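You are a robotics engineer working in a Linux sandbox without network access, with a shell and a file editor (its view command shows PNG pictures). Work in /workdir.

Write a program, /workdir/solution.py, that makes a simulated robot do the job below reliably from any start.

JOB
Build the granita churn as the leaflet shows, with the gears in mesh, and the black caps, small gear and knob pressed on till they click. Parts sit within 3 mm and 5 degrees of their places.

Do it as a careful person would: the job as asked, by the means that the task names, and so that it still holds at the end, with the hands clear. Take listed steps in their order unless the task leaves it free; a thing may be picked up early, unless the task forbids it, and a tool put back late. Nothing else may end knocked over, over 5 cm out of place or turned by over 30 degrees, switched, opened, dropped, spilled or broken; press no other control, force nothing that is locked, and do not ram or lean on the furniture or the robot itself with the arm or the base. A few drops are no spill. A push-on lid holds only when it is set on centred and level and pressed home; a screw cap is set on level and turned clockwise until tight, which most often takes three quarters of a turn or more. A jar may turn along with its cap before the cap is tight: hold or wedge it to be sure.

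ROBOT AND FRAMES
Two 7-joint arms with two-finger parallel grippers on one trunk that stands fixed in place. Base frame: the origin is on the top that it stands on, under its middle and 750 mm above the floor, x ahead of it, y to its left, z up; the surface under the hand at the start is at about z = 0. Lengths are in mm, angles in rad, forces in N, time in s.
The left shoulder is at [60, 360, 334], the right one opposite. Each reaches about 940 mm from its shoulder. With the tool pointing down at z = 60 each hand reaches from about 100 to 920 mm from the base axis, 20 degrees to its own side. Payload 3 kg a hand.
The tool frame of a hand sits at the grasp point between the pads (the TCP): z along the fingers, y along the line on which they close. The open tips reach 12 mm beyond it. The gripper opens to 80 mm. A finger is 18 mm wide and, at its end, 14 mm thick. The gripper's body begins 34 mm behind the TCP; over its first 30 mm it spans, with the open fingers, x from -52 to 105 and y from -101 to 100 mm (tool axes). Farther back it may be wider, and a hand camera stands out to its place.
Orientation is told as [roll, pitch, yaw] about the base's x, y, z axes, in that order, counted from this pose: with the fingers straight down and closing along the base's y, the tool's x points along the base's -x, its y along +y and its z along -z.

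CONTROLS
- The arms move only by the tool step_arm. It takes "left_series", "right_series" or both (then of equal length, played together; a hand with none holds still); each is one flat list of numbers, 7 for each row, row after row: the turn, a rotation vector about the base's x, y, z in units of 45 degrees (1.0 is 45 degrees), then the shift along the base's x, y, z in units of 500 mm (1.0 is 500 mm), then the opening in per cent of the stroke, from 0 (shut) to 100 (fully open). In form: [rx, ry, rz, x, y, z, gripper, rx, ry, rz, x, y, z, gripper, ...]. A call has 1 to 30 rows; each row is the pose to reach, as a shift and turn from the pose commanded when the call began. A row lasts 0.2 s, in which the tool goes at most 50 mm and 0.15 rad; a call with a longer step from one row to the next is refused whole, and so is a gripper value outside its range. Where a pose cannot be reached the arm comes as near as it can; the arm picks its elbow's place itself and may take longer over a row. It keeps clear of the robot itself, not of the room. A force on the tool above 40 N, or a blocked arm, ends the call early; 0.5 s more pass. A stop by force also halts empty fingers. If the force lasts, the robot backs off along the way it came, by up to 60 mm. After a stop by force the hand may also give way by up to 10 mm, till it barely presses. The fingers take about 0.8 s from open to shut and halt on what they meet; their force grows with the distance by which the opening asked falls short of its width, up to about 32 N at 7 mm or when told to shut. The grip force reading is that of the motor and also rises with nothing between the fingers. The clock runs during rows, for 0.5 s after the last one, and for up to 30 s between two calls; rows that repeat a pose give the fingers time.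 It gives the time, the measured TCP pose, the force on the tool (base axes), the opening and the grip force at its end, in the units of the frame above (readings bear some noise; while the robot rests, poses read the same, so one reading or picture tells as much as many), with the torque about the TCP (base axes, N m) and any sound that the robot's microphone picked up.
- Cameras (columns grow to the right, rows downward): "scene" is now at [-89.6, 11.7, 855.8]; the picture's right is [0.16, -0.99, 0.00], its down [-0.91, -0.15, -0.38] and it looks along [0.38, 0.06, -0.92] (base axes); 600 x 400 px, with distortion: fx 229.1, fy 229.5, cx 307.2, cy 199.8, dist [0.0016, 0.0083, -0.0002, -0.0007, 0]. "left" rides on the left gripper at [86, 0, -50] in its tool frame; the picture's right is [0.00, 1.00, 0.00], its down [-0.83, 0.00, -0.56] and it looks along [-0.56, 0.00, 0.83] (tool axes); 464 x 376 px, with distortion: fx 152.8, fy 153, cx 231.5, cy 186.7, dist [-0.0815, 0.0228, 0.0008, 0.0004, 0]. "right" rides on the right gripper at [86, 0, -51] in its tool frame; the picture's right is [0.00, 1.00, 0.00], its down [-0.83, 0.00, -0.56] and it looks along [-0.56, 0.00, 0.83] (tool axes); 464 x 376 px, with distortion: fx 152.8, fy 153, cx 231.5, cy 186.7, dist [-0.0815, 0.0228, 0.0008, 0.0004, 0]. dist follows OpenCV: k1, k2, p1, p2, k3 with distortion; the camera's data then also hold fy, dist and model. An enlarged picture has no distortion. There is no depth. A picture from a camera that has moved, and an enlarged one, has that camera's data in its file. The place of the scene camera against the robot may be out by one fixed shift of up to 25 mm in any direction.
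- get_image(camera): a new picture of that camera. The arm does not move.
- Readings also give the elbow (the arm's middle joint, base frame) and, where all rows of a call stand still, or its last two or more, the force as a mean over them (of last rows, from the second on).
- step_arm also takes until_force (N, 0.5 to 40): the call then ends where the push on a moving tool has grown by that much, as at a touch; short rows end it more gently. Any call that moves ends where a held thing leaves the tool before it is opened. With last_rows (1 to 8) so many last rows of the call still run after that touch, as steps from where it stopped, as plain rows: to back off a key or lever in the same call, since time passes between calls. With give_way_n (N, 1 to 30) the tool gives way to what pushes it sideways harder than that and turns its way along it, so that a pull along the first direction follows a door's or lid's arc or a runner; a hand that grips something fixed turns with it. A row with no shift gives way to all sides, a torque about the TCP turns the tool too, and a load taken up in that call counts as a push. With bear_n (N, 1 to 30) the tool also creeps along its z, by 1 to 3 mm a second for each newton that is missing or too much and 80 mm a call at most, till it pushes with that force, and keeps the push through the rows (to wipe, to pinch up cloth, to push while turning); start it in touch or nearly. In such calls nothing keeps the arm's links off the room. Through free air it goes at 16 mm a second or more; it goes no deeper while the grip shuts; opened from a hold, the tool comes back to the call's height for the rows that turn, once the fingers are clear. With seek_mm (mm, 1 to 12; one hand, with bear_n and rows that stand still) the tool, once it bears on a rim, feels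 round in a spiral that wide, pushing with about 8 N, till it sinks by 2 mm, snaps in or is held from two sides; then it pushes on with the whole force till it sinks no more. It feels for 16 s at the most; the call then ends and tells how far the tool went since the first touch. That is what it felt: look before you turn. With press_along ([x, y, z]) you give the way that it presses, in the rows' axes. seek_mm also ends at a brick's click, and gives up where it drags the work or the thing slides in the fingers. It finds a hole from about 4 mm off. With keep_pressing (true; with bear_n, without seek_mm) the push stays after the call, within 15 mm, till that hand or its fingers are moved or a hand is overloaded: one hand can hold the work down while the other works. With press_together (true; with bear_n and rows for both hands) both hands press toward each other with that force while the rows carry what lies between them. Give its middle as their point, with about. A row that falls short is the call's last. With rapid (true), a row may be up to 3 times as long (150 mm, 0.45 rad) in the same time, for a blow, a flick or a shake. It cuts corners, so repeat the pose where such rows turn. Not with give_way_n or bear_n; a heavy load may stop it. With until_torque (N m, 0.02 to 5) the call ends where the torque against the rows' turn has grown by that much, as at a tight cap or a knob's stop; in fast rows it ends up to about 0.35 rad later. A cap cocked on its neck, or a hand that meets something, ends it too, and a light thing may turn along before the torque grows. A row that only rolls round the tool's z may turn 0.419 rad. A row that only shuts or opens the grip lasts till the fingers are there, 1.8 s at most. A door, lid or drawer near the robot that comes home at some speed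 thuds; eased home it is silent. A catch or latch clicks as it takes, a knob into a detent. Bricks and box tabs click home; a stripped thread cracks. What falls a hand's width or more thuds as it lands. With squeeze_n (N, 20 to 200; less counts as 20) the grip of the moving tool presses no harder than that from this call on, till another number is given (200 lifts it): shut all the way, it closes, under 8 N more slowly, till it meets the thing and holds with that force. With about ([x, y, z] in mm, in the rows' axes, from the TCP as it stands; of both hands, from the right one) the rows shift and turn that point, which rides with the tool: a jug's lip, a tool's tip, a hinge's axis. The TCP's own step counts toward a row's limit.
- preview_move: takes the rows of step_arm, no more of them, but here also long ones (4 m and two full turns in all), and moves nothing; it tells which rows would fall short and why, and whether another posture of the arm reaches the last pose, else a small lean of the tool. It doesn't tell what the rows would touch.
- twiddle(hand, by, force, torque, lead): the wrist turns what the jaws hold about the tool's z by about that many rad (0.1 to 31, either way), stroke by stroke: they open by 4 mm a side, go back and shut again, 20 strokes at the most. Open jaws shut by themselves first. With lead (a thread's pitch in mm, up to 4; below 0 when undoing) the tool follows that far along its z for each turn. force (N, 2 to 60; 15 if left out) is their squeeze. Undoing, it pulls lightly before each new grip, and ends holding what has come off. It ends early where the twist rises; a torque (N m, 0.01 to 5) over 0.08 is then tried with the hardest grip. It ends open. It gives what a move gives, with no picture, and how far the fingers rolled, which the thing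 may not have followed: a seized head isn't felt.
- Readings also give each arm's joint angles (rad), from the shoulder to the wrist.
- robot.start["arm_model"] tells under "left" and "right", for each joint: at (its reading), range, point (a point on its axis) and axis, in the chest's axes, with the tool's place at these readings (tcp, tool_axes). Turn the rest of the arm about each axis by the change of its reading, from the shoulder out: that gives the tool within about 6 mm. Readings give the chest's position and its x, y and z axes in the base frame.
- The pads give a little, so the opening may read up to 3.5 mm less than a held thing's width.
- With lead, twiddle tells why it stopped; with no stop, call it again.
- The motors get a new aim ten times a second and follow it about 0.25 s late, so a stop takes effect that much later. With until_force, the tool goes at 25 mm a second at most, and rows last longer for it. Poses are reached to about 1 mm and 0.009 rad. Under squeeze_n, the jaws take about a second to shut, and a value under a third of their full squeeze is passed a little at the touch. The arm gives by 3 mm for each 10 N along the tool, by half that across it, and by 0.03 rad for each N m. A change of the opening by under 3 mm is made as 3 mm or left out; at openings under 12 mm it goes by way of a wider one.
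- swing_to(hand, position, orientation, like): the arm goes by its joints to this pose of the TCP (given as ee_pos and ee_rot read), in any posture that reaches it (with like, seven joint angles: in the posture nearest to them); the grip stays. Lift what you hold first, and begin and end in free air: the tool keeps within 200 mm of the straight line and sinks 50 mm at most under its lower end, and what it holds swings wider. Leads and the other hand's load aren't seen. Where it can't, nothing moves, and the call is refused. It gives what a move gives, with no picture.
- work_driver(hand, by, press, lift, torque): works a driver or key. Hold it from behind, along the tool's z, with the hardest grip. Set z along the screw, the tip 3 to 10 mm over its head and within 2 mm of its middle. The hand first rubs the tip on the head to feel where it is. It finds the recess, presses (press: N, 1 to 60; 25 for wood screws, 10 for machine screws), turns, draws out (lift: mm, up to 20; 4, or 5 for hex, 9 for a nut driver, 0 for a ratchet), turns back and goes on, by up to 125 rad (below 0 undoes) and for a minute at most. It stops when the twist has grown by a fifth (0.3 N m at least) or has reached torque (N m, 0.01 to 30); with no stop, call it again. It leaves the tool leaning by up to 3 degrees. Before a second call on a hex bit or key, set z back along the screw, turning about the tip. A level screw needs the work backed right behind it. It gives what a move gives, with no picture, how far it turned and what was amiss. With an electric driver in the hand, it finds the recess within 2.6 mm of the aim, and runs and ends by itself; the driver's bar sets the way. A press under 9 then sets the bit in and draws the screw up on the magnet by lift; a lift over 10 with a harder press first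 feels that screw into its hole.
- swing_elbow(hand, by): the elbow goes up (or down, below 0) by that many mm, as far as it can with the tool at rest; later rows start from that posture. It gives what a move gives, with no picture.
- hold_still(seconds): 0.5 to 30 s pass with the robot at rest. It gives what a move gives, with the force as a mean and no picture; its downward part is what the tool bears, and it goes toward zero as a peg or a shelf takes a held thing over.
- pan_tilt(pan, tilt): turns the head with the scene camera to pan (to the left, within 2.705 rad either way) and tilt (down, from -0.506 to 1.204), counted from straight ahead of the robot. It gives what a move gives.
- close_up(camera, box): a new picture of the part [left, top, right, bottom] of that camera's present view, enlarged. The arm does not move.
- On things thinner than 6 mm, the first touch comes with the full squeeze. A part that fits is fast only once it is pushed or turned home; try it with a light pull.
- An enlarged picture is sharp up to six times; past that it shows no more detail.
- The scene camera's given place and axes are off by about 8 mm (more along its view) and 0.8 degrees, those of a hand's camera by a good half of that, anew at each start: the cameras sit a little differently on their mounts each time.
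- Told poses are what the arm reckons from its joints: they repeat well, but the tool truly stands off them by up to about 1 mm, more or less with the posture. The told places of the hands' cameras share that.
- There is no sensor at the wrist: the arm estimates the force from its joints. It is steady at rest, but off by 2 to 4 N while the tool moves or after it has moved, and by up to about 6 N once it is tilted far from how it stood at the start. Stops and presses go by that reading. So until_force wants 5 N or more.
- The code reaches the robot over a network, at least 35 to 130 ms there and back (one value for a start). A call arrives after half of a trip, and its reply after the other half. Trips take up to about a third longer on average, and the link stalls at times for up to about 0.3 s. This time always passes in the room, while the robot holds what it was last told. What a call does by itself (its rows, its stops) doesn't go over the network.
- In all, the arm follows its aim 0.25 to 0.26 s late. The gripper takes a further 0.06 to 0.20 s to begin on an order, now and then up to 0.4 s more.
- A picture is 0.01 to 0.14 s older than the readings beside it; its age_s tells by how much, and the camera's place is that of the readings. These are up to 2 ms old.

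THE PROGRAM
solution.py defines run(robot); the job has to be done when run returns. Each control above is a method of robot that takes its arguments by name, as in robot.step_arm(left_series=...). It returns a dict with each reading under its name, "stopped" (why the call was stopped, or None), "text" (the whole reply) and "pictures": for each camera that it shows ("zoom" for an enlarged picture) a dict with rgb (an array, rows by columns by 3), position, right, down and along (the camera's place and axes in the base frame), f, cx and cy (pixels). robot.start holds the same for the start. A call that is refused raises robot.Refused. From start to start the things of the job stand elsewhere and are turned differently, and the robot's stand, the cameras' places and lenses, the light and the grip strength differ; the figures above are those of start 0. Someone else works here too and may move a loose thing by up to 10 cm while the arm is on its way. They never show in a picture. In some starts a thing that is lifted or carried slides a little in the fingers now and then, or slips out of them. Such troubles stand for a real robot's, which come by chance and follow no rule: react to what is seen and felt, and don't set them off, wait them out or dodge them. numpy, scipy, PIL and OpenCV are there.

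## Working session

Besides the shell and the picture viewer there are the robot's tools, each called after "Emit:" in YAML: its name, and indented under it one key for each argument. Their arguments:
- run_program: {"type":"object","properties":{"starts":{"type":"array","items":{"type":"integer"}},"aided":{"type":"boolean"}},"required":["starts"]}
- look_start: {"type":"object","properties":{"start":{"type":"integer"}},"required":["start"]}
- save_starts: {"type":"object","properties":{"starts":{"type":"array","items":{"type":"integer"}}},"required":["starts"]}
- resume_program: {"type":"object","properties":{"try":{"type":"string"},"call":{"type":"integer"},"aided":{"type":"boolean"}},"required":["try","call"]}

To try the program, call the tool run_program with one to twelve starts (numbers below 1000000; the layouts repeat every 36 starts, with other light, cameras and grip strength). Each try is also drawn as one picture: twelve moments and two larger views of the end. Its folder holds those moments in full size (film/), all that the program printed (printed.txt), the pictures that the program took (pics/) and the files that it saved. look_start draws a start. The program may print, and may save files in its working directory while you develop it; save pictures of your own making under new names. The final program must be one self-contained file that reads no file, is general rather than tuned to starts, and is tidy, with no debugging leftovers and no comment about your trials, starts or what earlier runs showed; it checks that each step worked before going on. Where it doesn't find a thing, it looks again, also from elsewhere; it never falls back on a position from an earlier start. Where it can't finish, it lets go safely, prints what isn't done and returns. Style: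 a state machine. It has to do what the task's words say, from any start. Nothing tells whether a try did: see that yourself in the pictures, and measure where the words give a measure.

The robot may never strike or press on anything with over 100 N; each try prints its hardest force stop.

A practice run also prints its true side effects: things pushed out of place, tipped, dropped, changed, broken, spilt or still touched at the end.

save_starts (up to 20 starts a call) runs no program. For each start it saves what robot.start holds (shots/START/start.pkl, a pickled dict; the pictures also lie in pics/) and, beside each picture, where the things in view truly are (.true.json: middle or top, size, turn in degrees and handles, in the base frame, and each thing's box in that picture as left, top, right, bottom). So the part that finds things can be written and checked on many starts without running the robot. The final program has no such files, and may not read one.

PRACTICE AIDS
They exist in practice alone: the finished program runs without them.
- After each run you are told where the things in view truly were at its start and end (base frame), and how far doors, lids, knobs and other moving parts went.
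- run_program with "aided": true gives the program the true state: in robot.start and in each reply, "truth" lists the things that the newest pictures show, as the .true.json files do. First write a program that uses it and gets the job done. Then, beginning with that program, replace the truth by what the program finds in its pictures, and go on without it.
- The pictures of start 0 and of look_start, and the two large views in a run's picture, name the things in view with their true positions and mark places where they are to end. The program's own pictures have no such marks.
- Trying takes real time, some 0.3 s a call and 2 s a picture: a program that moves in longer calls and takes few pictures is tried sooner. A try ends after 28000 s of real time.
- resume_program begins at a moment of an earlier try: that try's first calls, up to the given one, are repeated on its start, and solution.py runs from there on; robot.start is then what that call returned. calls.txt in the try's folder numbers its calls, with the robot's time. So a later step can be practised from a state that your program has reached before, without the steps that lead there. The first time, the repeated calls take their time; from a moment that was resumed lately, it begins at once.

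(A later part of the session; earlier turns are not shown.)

```bash
cd /workdir; cat src/d_fit.py; cat dev/lg.sh; cat dev/debug.py
```

```text
# ---------------------------------------------------------------- pictures and the edge fitter

def camera_pose(picture):
    pose = np.eye(4)
    axes = np.stack([picture['right'], picture['down'], picture['along']], 1)
    pose[:3, :3] = Rotation.from_matrix(axes).as_matrix()
    pose[:3, 3] = picture['position']
    return pose


def sample(image, pixels):
    """The image's values at (column, row) positions of any array shape."""
    flat = np.asarray(pixels, np.float32).reshape(-1, 2)
    padded = np.zeros((-(-len(flat) // 512) * 512, 2), np.float32)
    padded[:len(flat)] = flat
    values = cv2.remap(image, padded.reshape(-1, 512, 2), None, cv2.INTER_LINEAR,
                       borderMode=cv2.BORDER_REPLICATE)
    return values.reshape((-1,) + image.shape[2:])[:len(flat)].reshape(np.shape(pixels)[:-1] + image.shape[2:])


def tones_of(rgb, floor):
    """Lightness and two colour differences, all as logarithms so that shade hardly alters the colour."""
    red, green, blue = np.moveaxis(np.log(rgb.astype(np.float32) + floor), 2, 0)
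    return np.dstack([(red + green + blue) / 3, 1.2 * (red - green), 0.6 * (red + green) - 1.2 * blue])


def wood_tone(tones, guess=(0.24, 0.5), spread=0.3):
    """The median tone of the pixels whose colour is near the guess; None if there are few."""
    pixels = tones[::4, ::4].reshape(-1, 3)
    for width in (spread, 0.1):
        near = pixels[norm(pixels[:, 1:] - guess) < width]
        if len(near) < 0.04 * len(pixels):
            return None
        tone = np.median(near, 0)
        guess = tone[1:]
    return tone


def window(values, limits, soft):
    return np.clip(np.minimum(values - limits[0], limits[1] - values) / soft + 0.5, 0, 1)


class View:
    """A picture without distortion, with its camera's pose and the (shape, pose) pairs in its way."""

    def __init__(self, picture, pose, blockers=(), wood=None):
        self.rgb, self.f = np.ascontiguousarray(picture['rgb']), picture['f']
        self.centre = np.array([picture['cx'], picture['cy']], float)
        self.pose, self.blockers = pose, list(blockers)
        self.size = np.array(self.rgb.shape[1::-1])
        if picture.get('dist') is not None:
            given = np.array([[self.f, 0, self.centre[0]], [0, picture['fy'], self.centre[1]], [0, 0, 1]])
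            self.rgb = cv2.undistort(self.rgb, given, np.asarray(picture['dist'], float), None, self.matrix())
        self.wood = wood

    def colours(self):
        """Hue and saturation, with the wood as white balance, and lightness against the wood nearby."""
        tones = tones_of(cv2.GaussianBlur(self.rgb.astype(np.float32), (0, 0), 0.8), 8)
        wood = wood_tone(tones) if self.wood is None else wood_tone(tones, self.wood[1:], 0.12)
        if wood is not None:
            self.wood = wood
        elif self.wood is None:
            self.wood = np.array([np.median(tones[..., 0]), 0.24, 0.5])
        light, a, b = np.moveaxis(tones - self.wood.astype(np.float32), 2, 0)
        wooden = (np.hypot(a, b) < 0.12).astype(np.float32)
        nearby = cv2.blur(light * wooden, (61, 61)) / (cv2.blur(wooden, (61, 61)) + 0.03)
        return np.degrees(np.arctan2(b + 0.52, a + 0.26)) % 360, np.hypot(a + 0.26, b + 0.52), light - nearby

    def open(self):
        """Which pixels show the room, and not a blocker or the picture's blank rim."""
        pixels = np.stack(np.meshgrid(*[np.arange(1.5, extent, 4) for extent in self.size]), -1)
        shown = self.shows(origin(self.pose) + 200 * self.rays(pixels.reshape(-1, 2)), 4.0).reshape(pixels.shape[:2])
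        shown = np.kron(shown, np.ones((4, 4), bool))[:self.size[1], :self.size[0]]
        return shown & ndimage.binary_erosion(self.rgb.any(2), iterations=2)

    def likeness(self, paint):
        """0 to 1 for each pixel: how much it looks like the paint."""
        shares = [window(*each) for each in zip(self.colours, paint, (8, 0.14, 0.25))]
        return np.prod(shares, 0).astype(np.float32)

    def matrix(self):
        return np.array([[self.f, 0, self.centre[0]], [0, self.f, self.centre[1]], [0, 0, 1]])

    def project(self, points):
        local = (np.asarray(points, float) - self.pose[:3, 3]) @ self.pose[:3, :3]
        return self.centre + self.f * local[..., :2] / np.maximum(local[..., 2:], 1.0)

    def contains(self, pixels, border=3):
        return ((pixels >= border) & (pixels <= self.size - 1 - border)).all(-1)

    def rays(self, pixels):
        flat = (np.asarray(pixels, float) - self.centre) / self.f
        return np.concatenate([flat, np.ones_like(flat[..., :1])], -1) @ self.pose[:3, :3].T

    def on_level(self, pixels, z):
        """Where the pixels' rays meet the level z."""
        rays = self.rays(pixels)
        return origin(self.pose) + rays * (z - self.pose[2, 3]) / np.minimum(rays[..., 2:], -1e-3)

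    def pixel_size(self, point):
        return max((point - origin(self.pose)) @ self.pose[:3, 2], 20.0) / self.f

    @functools.lru_cache(maxsize=20)
    def blurred(self, sigma):
        """The picture's tones, blurred."""
        return cv2.GaussianBlur(tones_of(self.rgb, 20), (0, 0), sigma)

    def shows(self, points, margin=1.5):
        """Which points (base frame) lie in the picture with no blocker before them."""
        shown = self.contains(self.project(points))
        for shape, pose in self.blockers:
            back = inverse(pose)
            shown[shown] = ~shape.hides(carry(back, points[shown]), carry(back, origin(self.pose)), margin)
        return shown


def edge_normals(shape, pose, view, points, directions):
    """The edges' normals in the picture, and the change of tone to be expected along each."""
    pixels = view.project(carry(pose, points))
    normals = unit(view.project(carry(pose, points + 0.1 * directions)) - pixels)[:, ::-1] * (1, -1)
    if shape.paint.tint is None:
        return normals, np.zeros((len(points), 3))
    back, step = inverse(pose), np.clip(0.7 / view.pixel_size(origin(pose)), 1, 4) * normals
    sides = carry(back, origin(view.pose) + view.rays(np.vstack([pixels + step, pixels - step])))
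    ahead, behind = shape.shows_paint(sides, carry(back, origin(view.pose))).reshape(2, -1).astype(float)
    return normals, np.outer(ahead - behind, unit(np.array(shape.paint.tint, float)))


def visible_edges(shape, pose, view, spacing=5.0):
    """The shape's edge points (own frame) that the view should show, with what edge_normals() tells."""
    eye = carry(inverse(pose), origin(view.pose))
    points, directions = shape.edges(eye, spacing * view.pixel_size(origin(pose)))
    keep = view.shows(carry(pose, points))
    keep[keep] = ~shape.hides(points[keep], eye)
    if not keep.any():
        return points[keep], np.zeros((0, 2)), np.zeros((0, 3))
    return (points[keep], *edge_normals(shape, pose, view, points[keep], directions[keep]))


def edge_count(shape, pose, views):
    return sum(len(visible_edges(shape, pose, view)[0]) for view in views)


def edge_strength(change, expected):
    """0 to 1: how much a change of tone looks like an edge; one of the wrong sense counts little."""
    size = norm(change)
    sense = (change * expected).sum(-1) / np.maximum(size, 1e-6)
    return size / (size + 0.05) * np.clip(0.8 + 2 * sense, 0.1, 1)


def nearest_edges(view, pixels, normals, expected, reach):
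    """For each pixel, the offset along its normal to the likeliest edge, and that edge's strength."""
    blur = round(max(0.7, reach / 6), 1)
    offsets = np.arange(-reach - blur, reach + 1.2 * blur, blur / 2)
    lines = pixels[:, None] + offsets[:, None] * normals[:, None]
    along = normals[:, None, ::-1] * (1, -1)
    profile = np.mean([sample(view.blurred(blur), lines + side * along) for side in (-1.5, 0, 1.5)], 0)
    change = profile[:, 2:] - profile[:, :-2]
    slope = norm(change)
    before, here, after = slope[:, :-2], slope[:, 1:-1], slope[:, 2:]
    places = offsets[2:-2] + blur / 4 * (after - before) / np.maximum(2 * here - before - after, 1e-9)
    peaks = (here > before) & (here >= after) & (here > 0.01)
    strength = peaks * edge_strength(change[:, 1:-1], expected[:, None])
    best = (strength * np.exp(-np.minimum((1.5 * places / reach) ** 2, 20))).argmax(1)
    rows = np.arange(len(pixels))
    return places[rows, best] * (strength[rows, best] > 0), strength[rows, best]


def best_step(shape, pose, views, steps, blur):
    """The pose after the one of `steps` (as for nudged) that lays its edges best on the views'."""
    steps = np.asarray(steps, float)
    turns = Rotation.from_rotvec(steps[:, 3:]).as_matrix()
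    score = np.zeros(len(steps))
    for view in views:
        points, normals, expected = visible_edges(shape, pose, view, 4.0)
        every = slice(None, None, len(points) // 160 + 1)
        points, normals, expected = points[every], normals[every], expected[every]
        if len(points):
            pixels = view.project(carry(pose, points @ turns.transpose(0, 2, 1) + steps[:, None, :3]))
            image = view.blurred(round(blur, 1))
            change = sample(image, pixels + normals * blur / 2) - sample(image, pixels - normals * blur / 2)
            score += (edge_strength(change, expected) * view.contains(pixels)).mean(1)
    return nudged(pose, steps[score.argmax()])


def search(shape, pose, views, span, pitch=3.0):
    """Tries all poses within `span` (as for nudged) of the given one, about `pitch` pixels apart."""
    size = np.mean([view.pixel_size(origin(pose)) for view in views])
    extent = norm(shape.edges(Z * 1e3, 10.0)[0][:, :2]).max()
    scale = np.r_[np.ones(3), np.full(3, extent)] / size
    while np.prod(2 * np.ceil(span * scale / pitch) + 1) > 4000:
        pitch *= 1.15
    axes = [np.linspace(-out, out, 2 * int(np.ceil(out * each / pitch)) + 1) for out, each in zip(span, scale)]
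    pose = best_step(shape, pose, views, list(itertools.product(*axes)), 0.6 * pitch)
    return search(shape, pose, views, (np.asarray(span) > 0) * pitch / scale) if pitch > 4.5 else pose


def pixel_slopes(view, pose, points, normals):
    """How far each edge point moves along its normal for a small nudge of the shape, and of the camera."""
    to_camera = inverse(view.pose) @ pose
    local = carry(to_camera, points)
    pull = view.f / local[:, 2:] * np.c_[normals, -(normals * local[:, :2]).sum(1) / local[:, 2]]
    own = pull @ to_camera[:3, :3]
    return np.hstack([own, np.cross(points, own), -pull, -np.cross(local, pull)])


def fit(shape, pose, views, freedom, reaches=(8, 5, 3, 2, 2), camera_freedom=np.zeros(6)):
    """Refines a pose on the views' edges; `freedom` is how far it may be out, as for nudged().

    With `camera_freedom` the views' own poses are refined too, all by the same nudge.
    Returns the pose and the share of the shape's edges that the pictures bear out.
    """
    freedom = np.r_[freedom, camera_freedom].astype(float)
    free = np.flatnonzero(freedom)
    total, support = np.zeros(12), 0.0
    for reach in reaches:
        rows, misses, weights = [], [], []
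        for view in views:
            points, normals, expected = visible_edges(shape, pose, view)
            if len(points):
                offsets, strength = nearest_edges(view, view.project(carry(pose, points)), normals, expected, reach)
                rows.append(pixel_slopes(view, pose, points, normals)[:, free])
                misses.append(offsets)
                weights.append(strength)
        if sum(map(len, misses)) < 12:
            return pose, 0.0
        rows, misses, weights = np.vstack(rows), np.concatenate(misses), np.concatenate(weights)
        prior = 4.0 / freedom[free] ** 2
        step = np.zeros(len(free))
        for width in reach * np.array([0.6, 0.4, 0.3, 0.25, 0.25]):
            trust = weights / (1 + ((misses - rows @ step) / width) ** 2) ** 2
            step = np.linalg.solve(rows.T * trust @ rows + np.diag(prior),
                                   rows.T * trust @ misses - prior * total[free])
        support = np.mean((weights > 0.2) & (np.abs(misses - rows @ step) < 1.2))
        change = np.zeros(12)
        change[free] = step
        pose, total = nudged(pose, change[:6]), total + change
        for view in views:
            view.pose = nudged(view.pose, change[6:])
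    return pose, float(support)


def best_fit(shape, starts, views, freedom):
    return max((fit(shape, start, views, freedom) for start in starts), key=lambda each: each[1])


def fit_camera(shape, pose, views):
    """Corrects the poses of one camera's views of a shape that stands on the bench; returns what fit() does.

    Each view alone shows the shape somewhere else, which gives a first guess at the camera's offset.
    """
    fits = [fit(shape, search(shape, pose, [view], (24, 24, 0, 0, 0, 0.05)), [view], (6, 6, 12, 0, 0, 0.05),
                (12, 8, 5, 3, 2)) for view in views]
    weights = np.repeat([support ** 2 for _, support in fits], 3)
    rows = np.vstack([np.c_[X, Y, -view.pose[:3, :3]] for view in views])
    misses = np.concatenate([origin(each) - origin(pose) for each, _ in fits])
    guess = np.linalg.solve(rows.T * weights @ rows + 0.02 * np.eye(5), rows.T * weights @ misses)
    for view in views:
        view.pose = view.pose @ shift(*guess[2:])
    pose = standing(*origin(pose)[:2] + guess[:2], 0, yaw_of(max(fits, key=lambda each: each[1])[0]))
    return fit(shape, pose, views, (8, 8, 1, 0, 0, 0.05), (10, 7, 5, 3, 2, 2), (8, 8, 8, 0.02, 0.02, 0.02))


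def evidence(shape, pose, view):
    """How far a view bears a pose out: by the edges, by the paint, and how much of the shape it shows."""
    points, normals, expected = visible_edges(shape, pose, view)
    if len(points) < 8:
        return 0.0, 0.0, 0.0
    offsets, strength = nearest_edges(view, view.project(carry(pose, points)), normals, expected, 3)
    support = np.mean((strength > 0.2) * np.clip(2 - np.abs(offsets) / 0.9, 0, 1))
    outline = view.project(carry(pose, shape.skin))
    low, high = outline.min(0), outline.max(0)
    pitch = (high - low).max() / 22
    pixels = np.stack(np.meshgrid(*[np.arange(a - 3 * pitch, b + 3 * pitch, pitch) for a, b in zip(low, high)]), -1)
    back, eye = inverse(pose), origin(view.pose)
    depth = view.pixel_size(carry(pose, shape.skin.mean(0))) * view.f
    sights = (eye + view.rays(pixels) * depth).reshape(-1, 3)
    inside = shape.shows_paint(carry(back, sights), carry(back, eye)).reshape(pixels.shape[:2])
    around = ndimage.binary_dilation(inside, iterations=3) & ~ndimage.binary_dilation(inside)
    shown = view.shows(sights).reshape(inside.shape)
    like = sample(view.likeness(shape.paint), pixels)
    inner, outer = [like[mask & shown].sum() / max((mask & shown).sum(), 1) for mask in (inside, around)]
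    return float(support), float(inner - 0.7 * outer), (inside & shown).sum() / max(inside.sum(), 1)
#!/bin/bash
# usage: lg.sh RUN [pattern]
grep -E "${2:-plan|local|TROUBLE|preview|TOUCH|REFUSED|stopped|sound|click}" /workdir/runs/$1*/log.txt | sed 's/{.until_force.: /{uf /; s/stopped in row/row/; s/ (left hand)//; s/ (right hand)//; s/   */ /g' | cut -c1-${3:-240}
"""Development wrapper: logs, overlays and checkpoints around the state machine."""
import sys,os,time,glob,pickle,traceback,copy
sys.path.insert(0,'/workdir/dev')
import lib
from lib import *
import ctypes
cv2.setNumThreads(1)
    for _n in ('openblas_set_num_threads','openblas_set_num_threads64_','scipy_openblas_set_num_threads64_','scipy_openblas_set_num_threads'):
        try: getattr(ctypes.CDLL(_l),_n)(1)
        except AttributeError: pass
np.set_printoptions(precision=2,suppress=True,linewidth=200)
STATES='inspect trim_margins make_room tug centre retake resume seek route push_home rise survey find_stand calibrate map_bench choose approach grasp carry insert lower release check press recover give_up finish set_down seek_part seek_stand review redo'.split()
LOG=[];G={'n':0,'clock':0,'state':'','truth':[]}
def log(*a):
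    with open('log.txt','a') as f: print(f"{G['clock']:6.1f}",*a,file=f)
def p6(T): return np.r_[origin(T),np.degrees(Rotation.from_matrix(T[:3,:3]).as_euler('xyz'))].round(2)
def short(t):
    t=str(t or '');i=t.find('; the commanded pose');return (t[:i] if i>0 else t)[:260].replace('the force on the tool changed by as much as was asked','TOUCH')
def true_near(part):
    m=(part.skin.min(0)+part.skin.max(0))/2
    t=[x for x in G['truth'] if 'centre' in x]
    if t:
        x=min(t,key=lambda x:norm(np.array(x['centre'])-m));return f"mine {m.round(1)} true {x['centre']} yaw {x['yaw']} tilt {x['tilt']} z {x['foot_top_z']}"
    return ''
SEEN={}
def track(truth):
    c=G.get('churn');held=c and c.plan and c.hand.held_gap and c.part
    for t in truth:
        if 'centre' not in t: continue
        p=np.array(t['centre']);old=SEEN.setdefault(t['name'],[])
        if held and norm(p-(held.skin.min(0)+held.skin.max(0))/2)<12 and p[2]>held.shape.skin[:,2].max()/2+3:
            e=p-(held.skin.min(0)+held.skin.max(0))/2
            if norm(e)>2.2 or abs(t['tilt']-np.degrees(tilt_of(held.pose)))>2.5: log('     HELD off',t['name'],e.round(1),'tilt',t['tilt'],round(np.degrees(tilt_of(held.pose))))
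            continue
        if not any(norm(p-q)<3 for q,_ in old):
            if G['state'] not in('survey',) : log('     NEW',t['name'],t['centre'],t['yaw'],t['tilt'],'was',[q.astype(int).tolist() for q,_ in old][-4:] if len(old)<7 else '')
            old.append((p,t))
class Proxy:
    def __init__(s,r): s._r=r;s.start=r.start;s.Refused=r.Refused
    def __getattr__(s,name):
        f=getattr(s._r,name)
        def call(**k):
            if time.time()-T0>1500: raise Watchdog()
            try: r=f(**k)
            except s.Refused as e: log('   REFUSED',name,str(e)[:200],np.round(k.get('position',0)),np.round(k.get('like',0),2));raise
            G['n']+=1
            if 'clock' in r: G['clock']=r['clock']
            if r.get('truth') and name in('get_image','close_up'): G['truth']=r['truth'];track(r['truth'])
            if name in('step_arm','swing_to','hold_still'):
                h=k.get('hand') or ('left' if 'left_series' in k else 'right')
                ser=k.get(h+'_series');opt={a:b for a,b in k.items() if a not in(h+'_series','hand','position','orientation','like')}
                extra={a:b for a,b in r.items() if not a.startswith(('left_','right_','chest','head','truth','text','pictures','clock','stopped','left joints allow','right joints allow'))}
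                log('  ',name[:5],h[0],(len(ser)//7,(np.array(ser[-4:-1])*500).round(1).tolist(),round(ser[-1]*.8)) if ser else '',opt or '','->',r[h+'_ee_pos'],'F',r[h+'_force'],'gap',r[h+'_finger_gap'],short(r['stopped']),extra or '')
            elif name=='preview_move' and 'every row' not in r['text']: log('   preview',r['text'][:300])
            return r
        return call
def save(view,items,text):
    os.makedirs('dbg',exist_ok=True)
    cv2.imwrite(f"dbg/{G['clock']:06.1f}_{len(os.listdir('dbg')):03d}_{G['state']}.jpg",overlay(view,items,text=text),[cv2.IMWRITE_JPEG_QUALITY,92])
_fit=lib.fit
def fit_(shape,pose,views,freedom,*a,**k):
    p,s=_fit(shape,pose,views,freedom,*a,**k)
    if sys._getframe(1).f_code.co_name not in('settle',):
        d=inverse(pose)@p;log('     fit',sys._getframe(1).f_code.co_name,p6(d),round(s,2))
        for v in views[:2]: save(v,[(shape,p)],f"{G['clock']:.0f} {G['state']} {s:.2f}")
    return p,s
lib.fit=fit_
_settle=lib.settle
def settle_(rest,spot,views,span=8.0,turned=True):
    p,m=_settle(rest,spot,views,span,turned)
    if sys._getframe(1).f_code.co_name=='sight_loose':
        log('     settle',p6(inverse(spot)@p)[[0,1,5]],'at',p6(p)[[0,1,5]],round(m,2));save(views[0],[(rest.shape,p)],f"{G['clock']:.0f} {G['state']} {m:.2f}")
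    return p,m
lib.settle=settle_
_cand=lib.candidates
def cand_(rests,views,count):
    kind=next(k for k in KINDS.values() if rests[0] is k.rests[0])
    f=_cand(rests,views,count);log('     cand',kind.name,[(round(float(m),2),kind.rests.index(r),p6(s)[[0,1,5]].round().astype(int).tolist()) for m,r,s in f[:count+2+2*(len(rests)>1)]]);return f
lib.candidates=cand_
_id=lib.identify
def id_(kind,views,near):
    m,r,s=_id(kind,views,near);log('     identify',kind.name,len(views),round(m,2),r and (kind.rests.index(r),p6(s)))
    if r:
        for v in views: save(v,[(r.shape,s)],f"{G['clock']:.0f} id {m:.2f}")
    return m,r,s
lib.identify=id_
KINDS={k.name:k for k in vars(lib).values() if isinstance(k,Kind)}
TRUNK=Trunk([(60,-360,334),(60,360,334)])
class P(pickle.Pickler):
    def persistent_id(s,o):
        if isinstance(o,Proxy): return 'robot'
        if isinstance(o,View): return 'none'
        if isinstance(o,Trunk): return 'trunk'
        if isinstance(o,Kind): return ('kind',o.name)
        if isinstance(o,(Rest,Shape)):
            for k in KINDS.values():
                if o is k.shape: return ('shape',k.name)
                for i,r in enumerate(k.rests):
                    if o is r: return ('rest',k.name,i)
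            if isinstance(o,Shape): return 'trunk'
class U(pickle.Unpickler):
    def persistent_load(s,i):
        if i=='robot': return s.robot
        if i=='none': return None
        if i=='trunk': return TRUNK
        k=KINDS[i[1]];return k if i[0]=='kind' else k.shape if i[0]=='shape' else k.rests[i[2]]
def wrapstate(name):
    f=getattr(Churn,name)
    def g(self):
        G['state']=name;G['churn']=self;t=time.process_time()
        log('STATE',name,len(self.built),self.part.kind.name if self.plan else '','calls',G['n'])
        if name in('choose','insert','lower','check','carry','recover','seek') and self.parts[1:] and not G.get('offline'):
            os.makedirs('ck',exist_ok=True);failed,self.failed=self.failed,self.failed and self.failed.__name__
            with open(f"ck/{G['n']:04d}_{name}.pkl",'wb') as o: P(o).dump((G['n'],G['clock'],name,self))
            self.failed=failed
        if name=='choose' and not G.get('offline') and open('/workdir/dev/mode.txt').read().strip()=='survey': return None
        if name=='map_bench' and not G.get('offline'):
            with open('views.pkl','wb') as o: pickle.dump([[(dict(rgb=v.rgb,f=v.f,cx=v.centre[0],cy=v.centre[1]),v.pose,v.tool,v.wood) for v in vs] for vs in (self.close_views,self.wide_views)]+[SEEN],o)
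        try: r=f(self)
        except (Trouble,self.robot.Refused) as e: log('TROUBLE',e);raise
        if name in('choose','route') and self.plan and r in(self.approach,self.carry):
            pl=self.plan;log('     plan',self.part.kind.name,pl.hand.name,'cost',round(pl.cost,2),'grasp',round(pl.grasp.width),round(pl.grasp.cost,1),'fetch',round(pl.fetch.cost,2),p6(pl.fetch.poses[2]@POINTING_DOWN).round(),'bring',round(pl.bring.cost,2),p6(pl.bring.poses[2]@POINTING_DOWN).round(),'cpu',round(time.process_time()-t,1))
        if name=='calibrate': log('     stand',p6(self.stand.pose),[p6(h.correction) for h in self.hands],'walls',self.walls)
        if name=='check': log('     local',self.part.kind.name,p6(self.part.local),'merit',G.get('merit'),true_near(self.part)[:230])
        if name=='map_bench':
            from data import cloud_pic
            cv2.imwrite('cloud.png',cloud_pic(np.vstack([self.clutter[:,:3]]+[p.skin for p in self.parts])))
            for p in self.parts:
                m=(p.skin.min(0)+p.skin.max(0))/2;d=[(round(norm(m-q)),n) for n,l in SEEN.items() for q,_ in l]
                if d and min(d)[0]>6: log('     MISPLACED',p.kind.name,m.round(),min(d))
            if len(self.parts)<14: log('     MISSING',14-len(self.parts))
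        return r
    g.__name__=name;setattr(Churn,name,g)
_sb=Churn.sight_built
def sb_(self):
    m=_sb(self);G['merit']=round(m,2);return m
Churn.sight_built=sb_
_ec=lib.edge_count
def ec_(*a):
    n=_ec(*a);log('     edges',n);return n
lib.edge_count=ec_
for n in STATES:
    if hasattr(Churn,n): wrapstate(n)
_carry=Churn.carry
def carry_(self):
    drops=G.setdefault('drops',[] if G.get('offline') else open('/workdir/dev/drops.txt').read().strip().split(','))
    if self.part.kind.name in drops and self.hand.pose[2,3]<self.retreat[0]-3:
        drops.remove(self.part.kind.name);hand=self.hand;dice=np.random.default_rng(int(abs(hand.pose[0,3])*1000))
        hand.slide(Z*dice.uniform(45,100),turning=np.r_[dice.normal(size=2)*.09,0]);log('FORCED DROP',self.part.kind.name)
        hand.unload();hand.opening=min(80,self.plan.grasp.width+12);hand.slide(np.r_[dice.normal(size=2)*12,30],pace=15)
        raise Lost('forced drop')
    return _carry(self)
carry_.__name__='carry';Churn.carry=carry_
T0=time.time()
class Watchdog(Exception): pass
def run(robot):
    robot=Proxy(robot);t=time.time()
    try:
        if robot.start.get('clock',1)==0 and 'arm_model' in robot.start: Churn(robot).run()
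        else:
            u=U(open(open('/workdir/dev/resume.txt').read().strip(),'rb'));u.robot=robot
            G['n'],G['clock'],name,c=u.load();print('resumed',G['clock'],robot.start.get('clock'))
            c.failed=c.failed and getattr(c,c.failed);c.close_views=[];c.traces=getattr(c,'traces',[])
            first=getattr(c,name);c.rise=first;c.run()
    except Exception: traceback.print_exc(file=sys.stdout,limit=-4)
    import resource;print('real',round(time.time()-t),'cpu',round(time.process_time()),'MB',resource.getrusage(0).ru_maxrss//1024)
```

```bash
cd /workdir; ls runs | tail -20; grep -n -A3 -E "STATE calibrate" runs/044_start139/log.txt | cut -c1-200 | head; grep -E "fit fit_camera| stand " runs/044_start139/log.txt | cut -c1-220 | head -40; sed -n 280,292p src/i_churn.py
```

```text
041_start134
042_start133
042_start36
042_start37
042_start38
042_start53
042_start54
043_start101
043_start139
043_start63
043_start64
043_start66
043_start68
043_start71
044_start101
044_start123
044_start130
044_start139
044_start66
044_start94
26:  42.0 STATE calibrate 0  calls 49
27-  45.7    swing l   -> [492.1, 187.0, 450.1] F [1.1, 0.1, -1.2] gap 80.1  
28-  47.8    swing l   -> [374.4, -299.9, 300.1] F [0.5, -0.9, 2.4] gap 80.1  
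29-  49.7    swing l   -> [287.9, -178.2, 340.2] F [0.4, -0.6, -0.2] gap 80.1  
  42.0      cand stand [(0.66, 0, [386, -409, 92]), (0.25, 0, [384, -440, 34])]
  51.9      fit fit_camera [-4.55  0.22 -8.33  0.    0.   -0.6 ] 0.88
  51.9      fit fit_camera [-5.16 -2.04 -5.77  0.    0.   -0.59] 0.91
  51.9      fit fit_camera [-6.   -0.83 -5.38  0.    0.    0.45] 0.92
  51.9      fit fit_camera [2.82 1.38 0.13 0.   0.   0.01] 0.9
  72.0      fit fit_camera [ 0.16  0.54  5.41  0.    0.   -0.25] 0.95
  72.0      fit fit_camera [-1.71 -1.44  6.37  0.    0.   -0.15] 0.96
  72.0      fit fit_camera [-0.35 -1.07  6.15  0.    0.   -0.22] 0.95
  72.0      fit fit_camera [-1.37  0.4   5.76  0.    0.   -0.16] 0.93
  72.0      fit fit_camera [-0.25  0.71  5.88  0.    0.   -0.17] 0.92
  72.0      fit fit_camera [0.16 0.17 0.22 0.   0.   0.57] 0.94
  72.0      stand [ 388.8  -402.46    0.22    0.      0.    -87.58] [array([ 3.26,  1.75,  7.44,  0.33,  0.56, -0.4 ]), array([ -1.82,  -0.19, -15.66,  -0.04,   0.05,  -0.06])] walls [731. 735.]
 437.5      NEW churn stand [388.0, -368.0, 82.0] -84.0 0 was [[388, -403, 82]]
 443.9      cand stand [(0.15, 0, [249, -385, 96]), (0.11, 0, [253, -421, 97])]
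 732.1 TROUBLE the stand is not where it was
 747.5      cand stand [(0.41, 0, [389, -368, 97]), (0.2, 0, [384, -331, 96])]
 782.1 TROUBLE the stand is not where it was
 796.0      cand stand [(0.42, 0, [389, -368, 97]), (0.19, 0, [384, -331, 96])]
 828.9 TROUBLE the stand is not where it was
 842.9      cand stand [(0.42, 0, [389, -368, 97]), (0.2, 0, [384, -330, 96])]
 877.8 TROUBLE the stand is not where it was
 892.0      cand stand [(0.42, 0, [389, -368, 97]), (0.19, 0, [384, -330, 96])]
 944.9 TROUBLE the stand is not where it was
 958.9      cand stand [(0.41, 0, [389, -368, 97]), (0.2, 0, [384, -331, 96])]
 993.9 TROUBLE the stand is not where it was
1008.4      cand stand [(0.42, 0, [389, -368, 97]), (0.2, 0, [384, -330, 96])]
1061.5 TROUBLE the stand is not where it was
            yield standing(*grid[cell, :2], 0, yaws[row])
            worth[row, norm(grid - grid[cell]) < 70] = -np.inf

    def stopovers(self, part, bound=EASY - 0.5, rest=None):
        """The (cost, pose) pairs in which a part may be put down so that it can then be built in within `bound`.

        In any `rest` but the first it is enough that a hand can then take the part.
        """
        rest, kept, targets = rest or part.kind.rests[0], (part.rest, part.holder, part.local), []
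        turns = spins(rest.period if rest.alike > 1 else 0)
        for spot in list(itertools.islice(self.free_spots(part, rest), 40 if rest.alike > 1 else 4)):
            part.lay(rest, spot)
            onward = self.best_plan(part, self.seats(part) if rest is part.kind.rests[0] else None, bound)
```

```bash
cd /workdir; grep -h -E "^ *[0-9.]+ +stand \[" runs/04[0234]*/log.txt runs/03[5-9]*/log.txt | cut -c1-260
```

```text
  75.9      stand [ 389.11 -403.25    0.07    0.      0.    -87.96] [array([ 3.  , -2.12,  5.5 ,  0.11, -0.38, -0.26]), array([-1.67, -0.89,  0.22,  0.13, -0.3 ,  0.14])] walls [734. 735.]
  77.6      stand [357.21  61.75  -0.73   0.     0.   -96.79] [array([ 6.63, -1.69, 11.62,  0.03, -0.2 , -0.07]), array([ 0.52,  0.37,  3.6 , -0.05,  0.04, -0.11])] walls [686. 735.]
  82.8      stand [329.28 -19.35   0.51   0.     0.   131.74] [array([-5.4 ,  1.83,  0.64,  0.15, -0.27,  0.01]), array([ -0.76,  -2.16, -11.84,  -0.11,  -0.13,   0.04])] walls [728. 735.]
  77.1      stand [ 370.09 -379.11    0.49    0.      0.    -90.07] [array([-3.8 ,  3.79,  3.02,  0.08,  0.08, -0.67]), array([ 5.43, -4.94, -3.46, -0.37, -0.19,  0.2 ])] walls [734. 735.]
  79.6      stand [ 353.82 -471.4    -0.16    0.      0.   -177.74] [array([ 3.59,  3.09, -5.38,  0.04, -0.21,  0.27]), array([ 1.59, -1.47, -7.84,  0.37,  0.34,  0.02])] walls [731. 702.]
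  80.0      stand [395.62  11.58  -0.16   0.     0.   -90.06] [array([-0.94, -3.07, -2.29, -0.02,  0.07, -0.08]), array([-2.97,  0.54,  1.29,  0.18,  0.09, -0.72])] walls [735. 735.]
  84.2      stand [ 364.93 -127.86   -0.05    0.      0.    -93.18] [array([ 4.92, -1.11,  7.09,  0.06, -0.33,  0.89]), array([ 1.08,  0.82,  7.49,  0.03, -0.38, -0.01])] walls [734. 735.]
 174.0      stand [409.1   43.36  -0.11   0.     0.   -12.07] [array([ 6.13,  6.43,  0.66, -0.28,  0.24, -0.01]), array([0., 0., 0., 0., 0., 0.])] walls [725. 735.]
  85.6      stand [393.01  15.54  -0.6    0.     0.   -91.44] [array([-1.29, -3.49,  2.38, -0.59, -0.12,  0.65]), array([ 0.04,  2.6 , -3.22, -0.17, -0.11,  0.46])] walls [725. 735.]
  84.8      stand [362.55   6.42  -0.07   0.     0.   -82.93] [array([-4.01,  3.08, 12.16, -0.26, -0.04,  0.17]), array([ 4.23, -0.96,  4.82, -0.09,  0.14, -0.13])] walls [731. 735.]
  88.2      stand [ 356.5  -148.59   -0.03    0.      0.    -88.67] [array([ 0.88,  2.65,  1.02, -0.11,  0.18,  0.22]), array([-2.24, -1.27, -5.93, -0.25,  0.36,  0.15])] walls [728. 735.]
  86.2      stand [366.01 -70.8   -0.06   0.     0.   -83.02] [array([ 4.52,  4.05, -1.55, -0.35, -0.29,  0.39]), array([ 2.67,  0.53, -0.48,  0.06,  0.43, -0.51])] walls [731. 735.]
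  86.1      stand [ 417.79 -101.19   -0.2     0.      0.    -80.24] [array([-1.96,  2.44,  2.37, -0.01, -0.07, -0.59]), array([ 1.82,  0.62, -6.16,  0.21, -0.17,  0.59])] walls [734. 735.]
  78.5      stand [364.13 -17.72  -0.5    0.     0.   -85.41] [array([-2.5 ,  1.52, -1.75,  0.11, -0.21, -0.35]), array([ 0.26, -1.01,  2.42,  0.15,  0.53, -0.36])] walls [689. 735.]
  74.0      stand [ 388.97 -402.55    0.08    0.      0.    -88.11] [array([3.16, 1.17, 7.25, 0.21, 0.4 , 0.11]), array([  1.16,  -0.89, -16.22,  -0.06,  -0.03,   0.03])] walls [731. 735.]
  90.0      stand [410.7  -49.18  -0.09   0.     0.   -79.54] [array([-7.22,  1.27,  1.54,  0.22, -0.29, -0.41]), array([ 2.2 , -5.02, -8.62, -0.31, -0.4 , -0.22])] walls [731. 735.]
  75.3      stand [ 393.78 -473.24   -0.31    0.      0.    -86.71] [array([ 0.07,  2.05,  5.49,  0.48,  0.06, -0.56]), array([ 4.  , -3.72,  4.66, -0.1 ,  0.14,  0.44])] walls [735. 708.]
  85.8      stand [ 404.83  -41.04    0.24    0.      0.   -100.84] [array([ 3.03,  1.94, -3.96,  0.13, -0.23,  0.03]), array([-0.02,  0.34,  3.25,  0.03, -0.1 , -0.11])] walls [734. 735.]
  84.4      stand [395.24  19.68   0.13   0.     0.   -82.51] [array([-5.61, -3.94, -5.27,  0.16, -0.01,  0.14]), array([-0.41, -2.54,  3.04,  0.  ,  0.79, -0.19])] walls [735. 735.]
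  81.1      stand [408.88 -34.29   0.22   0.     0.    80.19] [array([ 4.39, -3.88,  0.13, -0.54, -0.2 ,  0.08]), array([ 3.31, -2.8 ,  8.02, -0.03,  0.05, -0.89])] walls [735. 735.]
  78.2      stand [364.2  -17.63   0.02   0.     0.   -85.35] [array([-2.66,  1.68, -2.18,  0.1 , -0.11, -0.36]), array([ 0.29, -1.34,  2.55,  0.1 ,  0.55, -0.53])] walls [689. 735.]
  81.9      stand [349.88  24.9   -0.82   0.     0.   -87.02] [array([ 0.29, -1.47,  2.8 , -0.03,  0.23, -0.43]), array([ 3.12, -2.76,  4.58,  0.66,  0.57, -0.52])] walls [735. 735.]
  81.7      stand [387.85  13.16  -0.4    0.     0.    12.77] [array([ 2.64, -0.3 ,  3.47,  0.17, -0.62,  0.14]), array([ 0.19, -1.51, -0.7 , -0.19, -0.67,  1.08])] walls [735. 735.]
  72.0      stand [ 388.8  -402.46    0.22    0.      0.    -87.58] [array([ 3.26,  1.75,  7.44,  0.33,  0.56, -0.4 ]), array([ -1.82,  -0.19, -15.66,  -0.04,   0.05,  -0.06])] walls [731. 735.]
  85.6      stand [ 404.87  -41.09   -1.24    0.      0.   -100.41] [array([ 1.88,  1.02, -2.81,  0.07,  0.09, -0.2 ]), array([-0.72, -0.45,  3.36, -0.08,  0.13, -0.3 ])] walls [734. 735.]
  78.7      stand [387.29  12.87  -0.32   0.     0.    13.05] [array([4.47, 1.35, 2.47, 0.14, 0.32, 0.15]), array([-0.88, -1.9 ,  8.1 , -0.47, -0.68,  0.29])] walls [728. 735.]
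  77.2      stand [ 412.34    2.85   -0.39    0.      0.   -109.66] [array([-5.73, -2.25, -1.85,  0.13, -0.32,  0.15]), array([-0.34,  0.4 ,  5.99, -0.7 , -0.03, -0.23])] walls [734. 735.]
  72.2      stand [ 370.27 -380.13    0.14    0.      0.    -90.35] [array([ 0.88,  2.96, -6.83,  0.31,  0.12,  0.12]), array([ 6.51, -0.81, -0.46, -0.21,  0.48, -0.75])] walls [734. 735.]
  77.8      stand [350.85  24.89  -0.26   0.     0.   -87.43] [array([ 3.91,  2.52,  1.76,  0.58, -0.36,  0.11]), array([ 2.18,  1.69,  4.7 ,  0.12,  0.38, -0.68])] walls [735. 735.]
  75.1      stand [364.27 -17.72  -0.38   0.     0.   -85.3 ] [array([ 0.3 ,  6.44, -8.15,  0.06,  0.36, -0.41]), array([-4.78, -2.78, -4.83, -0.12,  0.51,  0.09])] walls [680. 735.]
  72.7      stand [ 388.43 -402.51    0.1     0.      0.    -87.83] [array([ 3.03, -6.2 , -3.91,  0.5 ,  0.37, -0.1 ]), array([-0.41, -4.75, -0.68, -0.21, -0.2 , -0.26])] walls [735. 735.]
  83.1      stand [357.32  63.2   -0.41   0.     0.   -96.96] [array([ 3.02, -2.12,  9.23, -0.37,  0.28,  0.52]), array([-2.87, -3.58,  9.3 , -0.3 ,  0.4 , -0.49])] walls [686. 735.]
  82.8      stand [330.14 -19.63  -0.42   0.     0.   131.6 ] [array([-1.79, -2.27,  1.35, -0.02, -0.27, -0.25]), array([ 0.66, -2.45, -8.5 , -0.06, -0.29, -0.08])] walls [734. 735.]
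  81.9      stand [305.27 -57.93   0.4    0.     0.   -91.49] [array([-1.21,  0.48,  2.44, -0.06,  0.17, -0.17]), array([-4.98, -1.55, -2.94, -0.34, -0.69, -0.49])] walls [683. 735.]
  82.4      stand [ 354.84 -222.8    -0.09    0.      0.    -92.01] [array([-6.78,  2.4 , -7.81,  0.54, -0.22,  0.15]), array([ 1.01,  3.6 ,  4.05, -0.04, -0.18,  0.48])] walls [728. 735.]
  89.4      stand [ 370.79 -130.16   -0.01    0.      0.    -90.4 ] [array([ 3.94,  2.14,  2.3 , -0.43, -0.34,  0.62]), array([-2.04, -1.4 ,  8.87, -0.45,  0.37, -0.25])] walls [725. 735.]
  80.7      stand [ 391.17 -111.04   -0.44    0.      0.      2.76] [array([-2.72,  0.34, -0.74,  0.16, -0.05, -0.18]), array([ 4.83,  3.76,  7.33, -0.11,  0.34, -0.  ])] walls [731. 735.]
  75.8      stand [393.52   3.03  -0.07   0.     0.   -82.9 ] [array([-2.74,  4.83,  3.49, -0.22,  0.76, -0.79]), array([-4.21, -5.34,  0.73,  0.09,  0.19,  0.1 ])] walls [735. 735.]
  76.0      stand [428.69  -9.7   -0.28   0.     0.    87.19] [array([ 1.24, -2.07,  3.56, -0.01, -0.25,  0.17]), array([-1.28, -3.43,  8.55, -0.17, -0.  ,  0.4 ])] walls [735. 735.]
  82.1      stand [434.03 -64.33  -0.97   0.     0.    92.07] [array([ 3.62, -2.04,  0.51, -0.06,  0.74,  0.04]), array([ 0.31, -1.97,  1.97,  0.45,  0.38, -0.24])] walls [734. 735.]
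  81.2      stand [434.   -64.33  -1.23   0.     0.    92.  ] [array([ 3.65, -1.86,  0.75, -0.02,  0.68,  0.11]), array([-0.1 , -1.51,  1.01,  0.44,  0.5 , -0.37])] walls [734. 735.]
  80.2      stand [ 412.65    2.98   -0.16    0.      0.   -109.49] [array([-4.14, -1.67, -8.72,  0.46, -0.03, -0.39]), array([-2.12,  1.44, -9.29, -0.14,  0.54, -0.25])] walls [735. 735.]
  77.9      stand [ 370.07 -379.08    0.43    0.      0.    -90.01] [array([-4.11,  3.85,  3.12,  0.09,  0.15, -0.7 ]), array([ 7.11, -6.6 , -4.45, -0.49, -0.32,  0.28])] walls [734. 735.]
  79.4      stand [406.45 -58.1   -0.1    0.     0.   165.41] [array([ 4.87, -1.82, -5.45,  0.09, -0.04,  0.17]), array([-1.67, -1.13,  2.46, -0.42,  0.04, -0.2 ])] walls [728. 735.]
  78.2      stand [409.73  18.79  -0.51   0.     0.   -75.2 ] [array([ 1.04, -1.42,  4.13,  0.21,  0.32, -0.37]), array([-7.  , -1.01, -0.88, -0.04,  0.95, -0.47])] walls [735. 735.]
  82.5      stand [ 353.81 -471.42   -0.22    0.      0.   -177.86] [array([ 4.06,  2.98, -5.4 , -0.01, -0.32,  0.35]), array([ 3.57, -1.06, -7.96,  0.43,  0.24, -0.02])] walls [731. 702.]
  87.7      stand [385.11 -68.63   0.35   0.     0.   -85.98] [array([ 1.3 ,  0.81, -2.37, -0.53,  0.55, -0.32]), array([-3.11,  5.86, -0.2 , -0.34,  0.16, -0.35])] walls [716. 735.]
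  86.2      stand [391.69  16.3   -0.01   0.     0.   -90.99] [array([-3.74,  0.09, -2.25, -0.01, -0.31,  0.56]), array([-0.27,  2.37, -3.19, -0.2 ,  0.26, -0.36])] walls [725. 735.]
  81.5      stand [362.91   7.68  -0.48   0.     0.   -82.22] [array([-0.83,  1.62,  5.76, -0.02,  0.29, -0.56]), array([-3.25, -5.93, -7.18, -0.37,  0.24, -0.47])] walls [734. 735.]
  84.8      stand [ 356.21 -149.9    -0.84    0.      0.    -88.72] [array([ 2.09,  0.15, -7.74, -0.33,  0.23,  0.12]), array([ 4.25, -1.8 , -8.29, -0.14,  0.44, -0.11])] walls [725. 735.]
  81.8      stand [366.1  -70.56  -0.8    0.     0.   -82.36] [array([-3.39, -2.03, -2.85, -0.03,  0.23, -0.63]), array([ 2.02, -2.88, -5.9 ,  0.14,  0.33, -0.31])] walls [735. 735.]
  78.3      stand [ 418.88 -101.82   -1.54    0.      0.    -79.89] [array([-1.93,  3.38,  8.69,  0.19,  0.5 , -0.14]), array([-1.57, -3.22, -3.14,  0.09,  0.08, -0.15])] walls [734. 735.]
  79.0      stand [395.59  11.56  -0.05   0.     0.   -90.14] [array([-0.7 , -2.38, -2.35,  0.07,  0.02, -0.03]), array([-3.32,  0.3 ,  0.63,  0.06,  0.14, -0.64])] walls [735. 735.]
  82.3      stand [ 364.81 -127.83    0.64    0.      0.    -91.91] [array([ 3.26, -1.17,  6.39,  0.01,  0.37, -0.18]), array([ 1.88,  1.07,  7.23, -0.  , -0.58, -0.  ])] walls [734. 735.]
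```

```bash
cd /workdir; grep -n -B22 -A6 -m1 "fell short" runs/044_start130/log.txt | cut -c1-330; cat dev/planfall.py dev/off.py dev/why2.py
```

```text
393- 433.0    step_ l (1, [0.0, 0.0, 0.0], 0)  -> [348.8, 202.9, 55.0] F [-3.4, -0.5, 1.2] gap 19.7  
394- 433.0      fit fit_load [ 0.83 -0.55 -0.53 -0.33  0.3  -0.04] 0.91
395- 433.0 STATE carry 3 chiller pack calls 321
396- 434.4    step_ l (3, [0.0, 0.0, 34.0], 0)  -> [348.7, 202.5, 88.4] F [-3.0, -1.2, -0.5] gap 19.7  
397- 435.8    step_ l (4, [-1.0, 1.5, 95.6], 0)  -> [347.1, 204.2, 184.1] F [-4.6, 0.0, -1.0] gap 19.7  
398- 435.8      fit fit_load [ 0.28 -0.28 -0.02 -0.44 -0.67  0.09] 0.96
399- 438.4    swing l   -> [430.7, 210.5, 238.1] F [-1.9, 0.2, -3.9] gap 19.7  
400- 441.4    swing l   -> [422.8, 157.8, 284.5] F [0.0, 1.6, -5.1] gap 19.7  
401- 441.4    REFUSED swing_to it found no way there; nothing moved [339. 200. 209.] [-0.1  -0.76  0.81  3.   -2.19  0.09 -3.36]
402- 448.3    step_ l (30, [-33.4, -4.7, -20.5], 0)  -> [389.3, 153.4, 264.6] F [-0.4, 1.6, -4.2] gap 19.7  
403- 455.1    step_ l (30, [-39.4, 31.1, -43.2], 0)  -> [350.0, 183.9, 220.7] F [0.0, -0.4, -4.9] gap 19.7  
404- 455.1    preview left hand would fall short: row 8 (row 8: the arm would meet the robot's body; short by 6.0 mm and 0.07 rad; no clear posture reaches the last pose from here; it does with the tool turned by [-0.157, 0.0, -0.209] rad about the base axes)
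405- 455.1    REFUSED swing_to it found no way there; nothing moved [339. 200. 209.] [-0.1  -0.76  0.81  3.   -2.19  0.09 -3.36]
406- 458.8    step_ l (12, [-10.9, 16.1, -11.7], 0)  -> [339.7, 198.6, 209.9] F [0.1, 1.1, -4.6] gap 19.7  
407- 458.8 STATE set_down 3 chiller pack calls 334
408- 458.8      fit fit_load [ 0.11 -0.08 -0.02 -0.42 -0.43  0.13] 1.0
409- 460.6    step_ l (4, [-1.8, 1.8, -97.0], 0)  -> [338.0, 200.1, 113.3] F [0.6, 0.5, -4.5] gap 19.7  
410- 462.4    step_ l (6, [-0.0, -0.0, -30.0], 0) {'until_force': 7.0} -> [338.2, 200.5, 83.2] F [-0.9, -0.1, -3.2] gap 19.7  
411- 464.3    step_ l (6, [-0.0, -0.0, -7.0], 0) {'until_force': 5} -> [337.6, 200.7, 79.6] F [-0.5, 0.7, -3.0] gap 19.7 stopped in row 6 (left hand): TOUCH 
412- 465.3    step_ l (1, [0.0, 0.0, 0.0], 29)  -> [337.6, 200.7, 79.5] F [-0.3, 1.1, -4.3] gap 28.8  
413- 466.5    step_ l (3, [0.0, 0.0, 34.5], 29)  -> [337.2, 200.9, 114.2] F [-1.7, -0.8, -4.2] gap 28.8  
414- 468.3    step_ l (4, [1.9, -0.9, 94.8], 29)  -> [339.1, 199.7, 198.2] F [1.8, -0.1, -2.4] gap 28.8  {'left hand out of reach, approached as far as the arm can': "row 4 (row 4: the arm would meet the robot's body; short by 10.0 mm and 0.0 rad)"}
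415: 468.3 TROUBLE the left arm fell short of its pose
416- 468.3 STATE recover 3 chiller pack calls 341
417- 469.1    step_ l (1, [0.0, 0.0, 0.0], 29)  -> [339.2, 199.7, 198.1] F [1.6, 0.0, -2.3] gap 28.8  
418- 470.0    step_ l (1, [-0.1, 0.3, 10.9], 29)  -> [339.3, 199.7, 198.2] F [1.6, 0.3, -2.3] gap 28.8  {'left hand out of reach, approached as far as the arm can': "row 1 (row 1: the arm would meet the robot's body; short by 11.0 mm and 0.0 rad)"}
419- 470.0 TROUBLE the left arm fell short of its pose
420- 470.0 STATE recover 3 chiller pack calls 343
421- 470.8    step_ l (1, [0.0, 0.0, 0.0], 29)  -> [339.3, 199.7, 198.2] F [1.6, 0.3, -2.2] gap 28.8  
from plan import *
seed=int(sys.argv[1]);dice=np.random.default_rng(seed)
for d in sys.argv[2:]:
    done=set()
    def fell(c,out):
        k=c.step.kind
        if len(k.rests)<2 or len(c.built) in done or len(c.loose())!=1: return
        done.add(len(c.built));p=c.loose()[0];at=origin(p.pose);i=dice.integers(1,len(k.rests));room=c.room(c.hands[0],without=p)
        for _ in range(300):
            a=dice.uniform(0,2*PI);p.lay(k.rests[i],standing(*(at[:2]+dice.uniform(30,100)*np.array([np.cos(a),np.sin(a)])),0,a+dice.normal()*.5))
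            if room.around_points(p.skin).min()>1: break
        out.append(f'\n   FELL {k.name} r{i} {p6(p.spot)[[0,1,5]].round().astype(int)}')
    c,out,t=whole(f'/workdir/dev/lay/{d}.pkl',fell=fell)
    if len(c.built)<13:
        c.failed=None
        with open(f'/workdir/dev/hard/f{seed}_{d}.pkl','wb') as o: P(o).dump((0,0,'choose',c))
    print(d,f'{t:.0f}s',' | '.join(out).replace('chiller p','p'),flush=True)
import sys,os
sys.path.insert(0,'/workdir/dev')
os.makedirs('/tmp/off',exist_ok=True)
from debug import *
import debug
class Fake:
    start=None
    class Refused(Exception): pass
G['offline']=True
def load(path):
    u=U(open(path,'rb'));u.robot=Proxy(Fake)
    n,clock,name,c=u.load();os.chdir('/tmp/off');return c
from zoom import *
ims=[]
for d in sys.argv[1:]:
  c=load(f'/workdir/dev/hard/{d}.pkl')
  for part in c.loose():
    rooms={h:c.room(h,without=part) for h in c.hands};room=rooms[c.hands[0]];n=0;res=[]
    for g in part.rest.grasps:
        for yaw in spins(part.rest.period):
            pose=part.spot@turn(Z*yaw)@g.pose;res.append((room.around_hand(pose,opening_for(g)),g,pose))
    res.sort(key=lambda r:-r[0]);print(d,part.kind.name,p6(part.spot).round()[[0,1,5]],'fits',sum(r[0]>1.5 for r in res),'best',round(res[0][0],1),p6(res[0][2]@POINTING_DOWN).round())
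    I=zoom(c,part,[res[0][2]],220,1.0);cv2.putText(I,f'{d} {part.kind.name} {res[0][0]:.0f}',(5,20),0,.55,(255,255,255));ims.append(I)
    for r,g,pose in res:
            if r<1.5: break
            for h in c.hands:
                f=rooms[h].best_posture(h.arm,[pose])
                if not f or n>2: continue
                n+=1;out=np.r_[unit(min(origin(pose)[:2]-np.vstack([(0,0),room.trunk.axes]),key=norm)),0];txt='';ld=carry(inverse(pose),part.skin[::8])
                for (dr,a),lift in itertools.product(DRIFTS[:5],(35,22)):
                    near,hov=raised(pose,lift),shift(*carry(turn(Z*a),dr*out)+Z*130)@pose;ps=between(near,hov,7);passed=np.vstack([carry(q,ld) for q in ps[2:]])
                    f2=rooms[h].best_posture(h.arm,between(hov,near,3)+[pose])
                    txt+=f' ({dr},{a},{lift}):t{room.around_trunk(passed):.0f},p{room.around_points(passed).min():.0f},h{min(room.around_hand(q,opening_for(g)) for q in ps):.0f},'+(f'c{f2[0]:.0f}' if f2 else '-')
                print('  ',h.name[0],f'g{g.cost:.1f} w{g.width:.0f} room {r:.0f} cost {f[0]:.1f}',p6(pose@POINTING_DOWN).round()[3:],txt)
while len(ims)%3: ims.append(0*ims[0])
cv2.imwrite('/tmp/a.png',np.vstack([np.hstack(ims[i:i+3]) for i in range(0,len(ims),3)]))
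```

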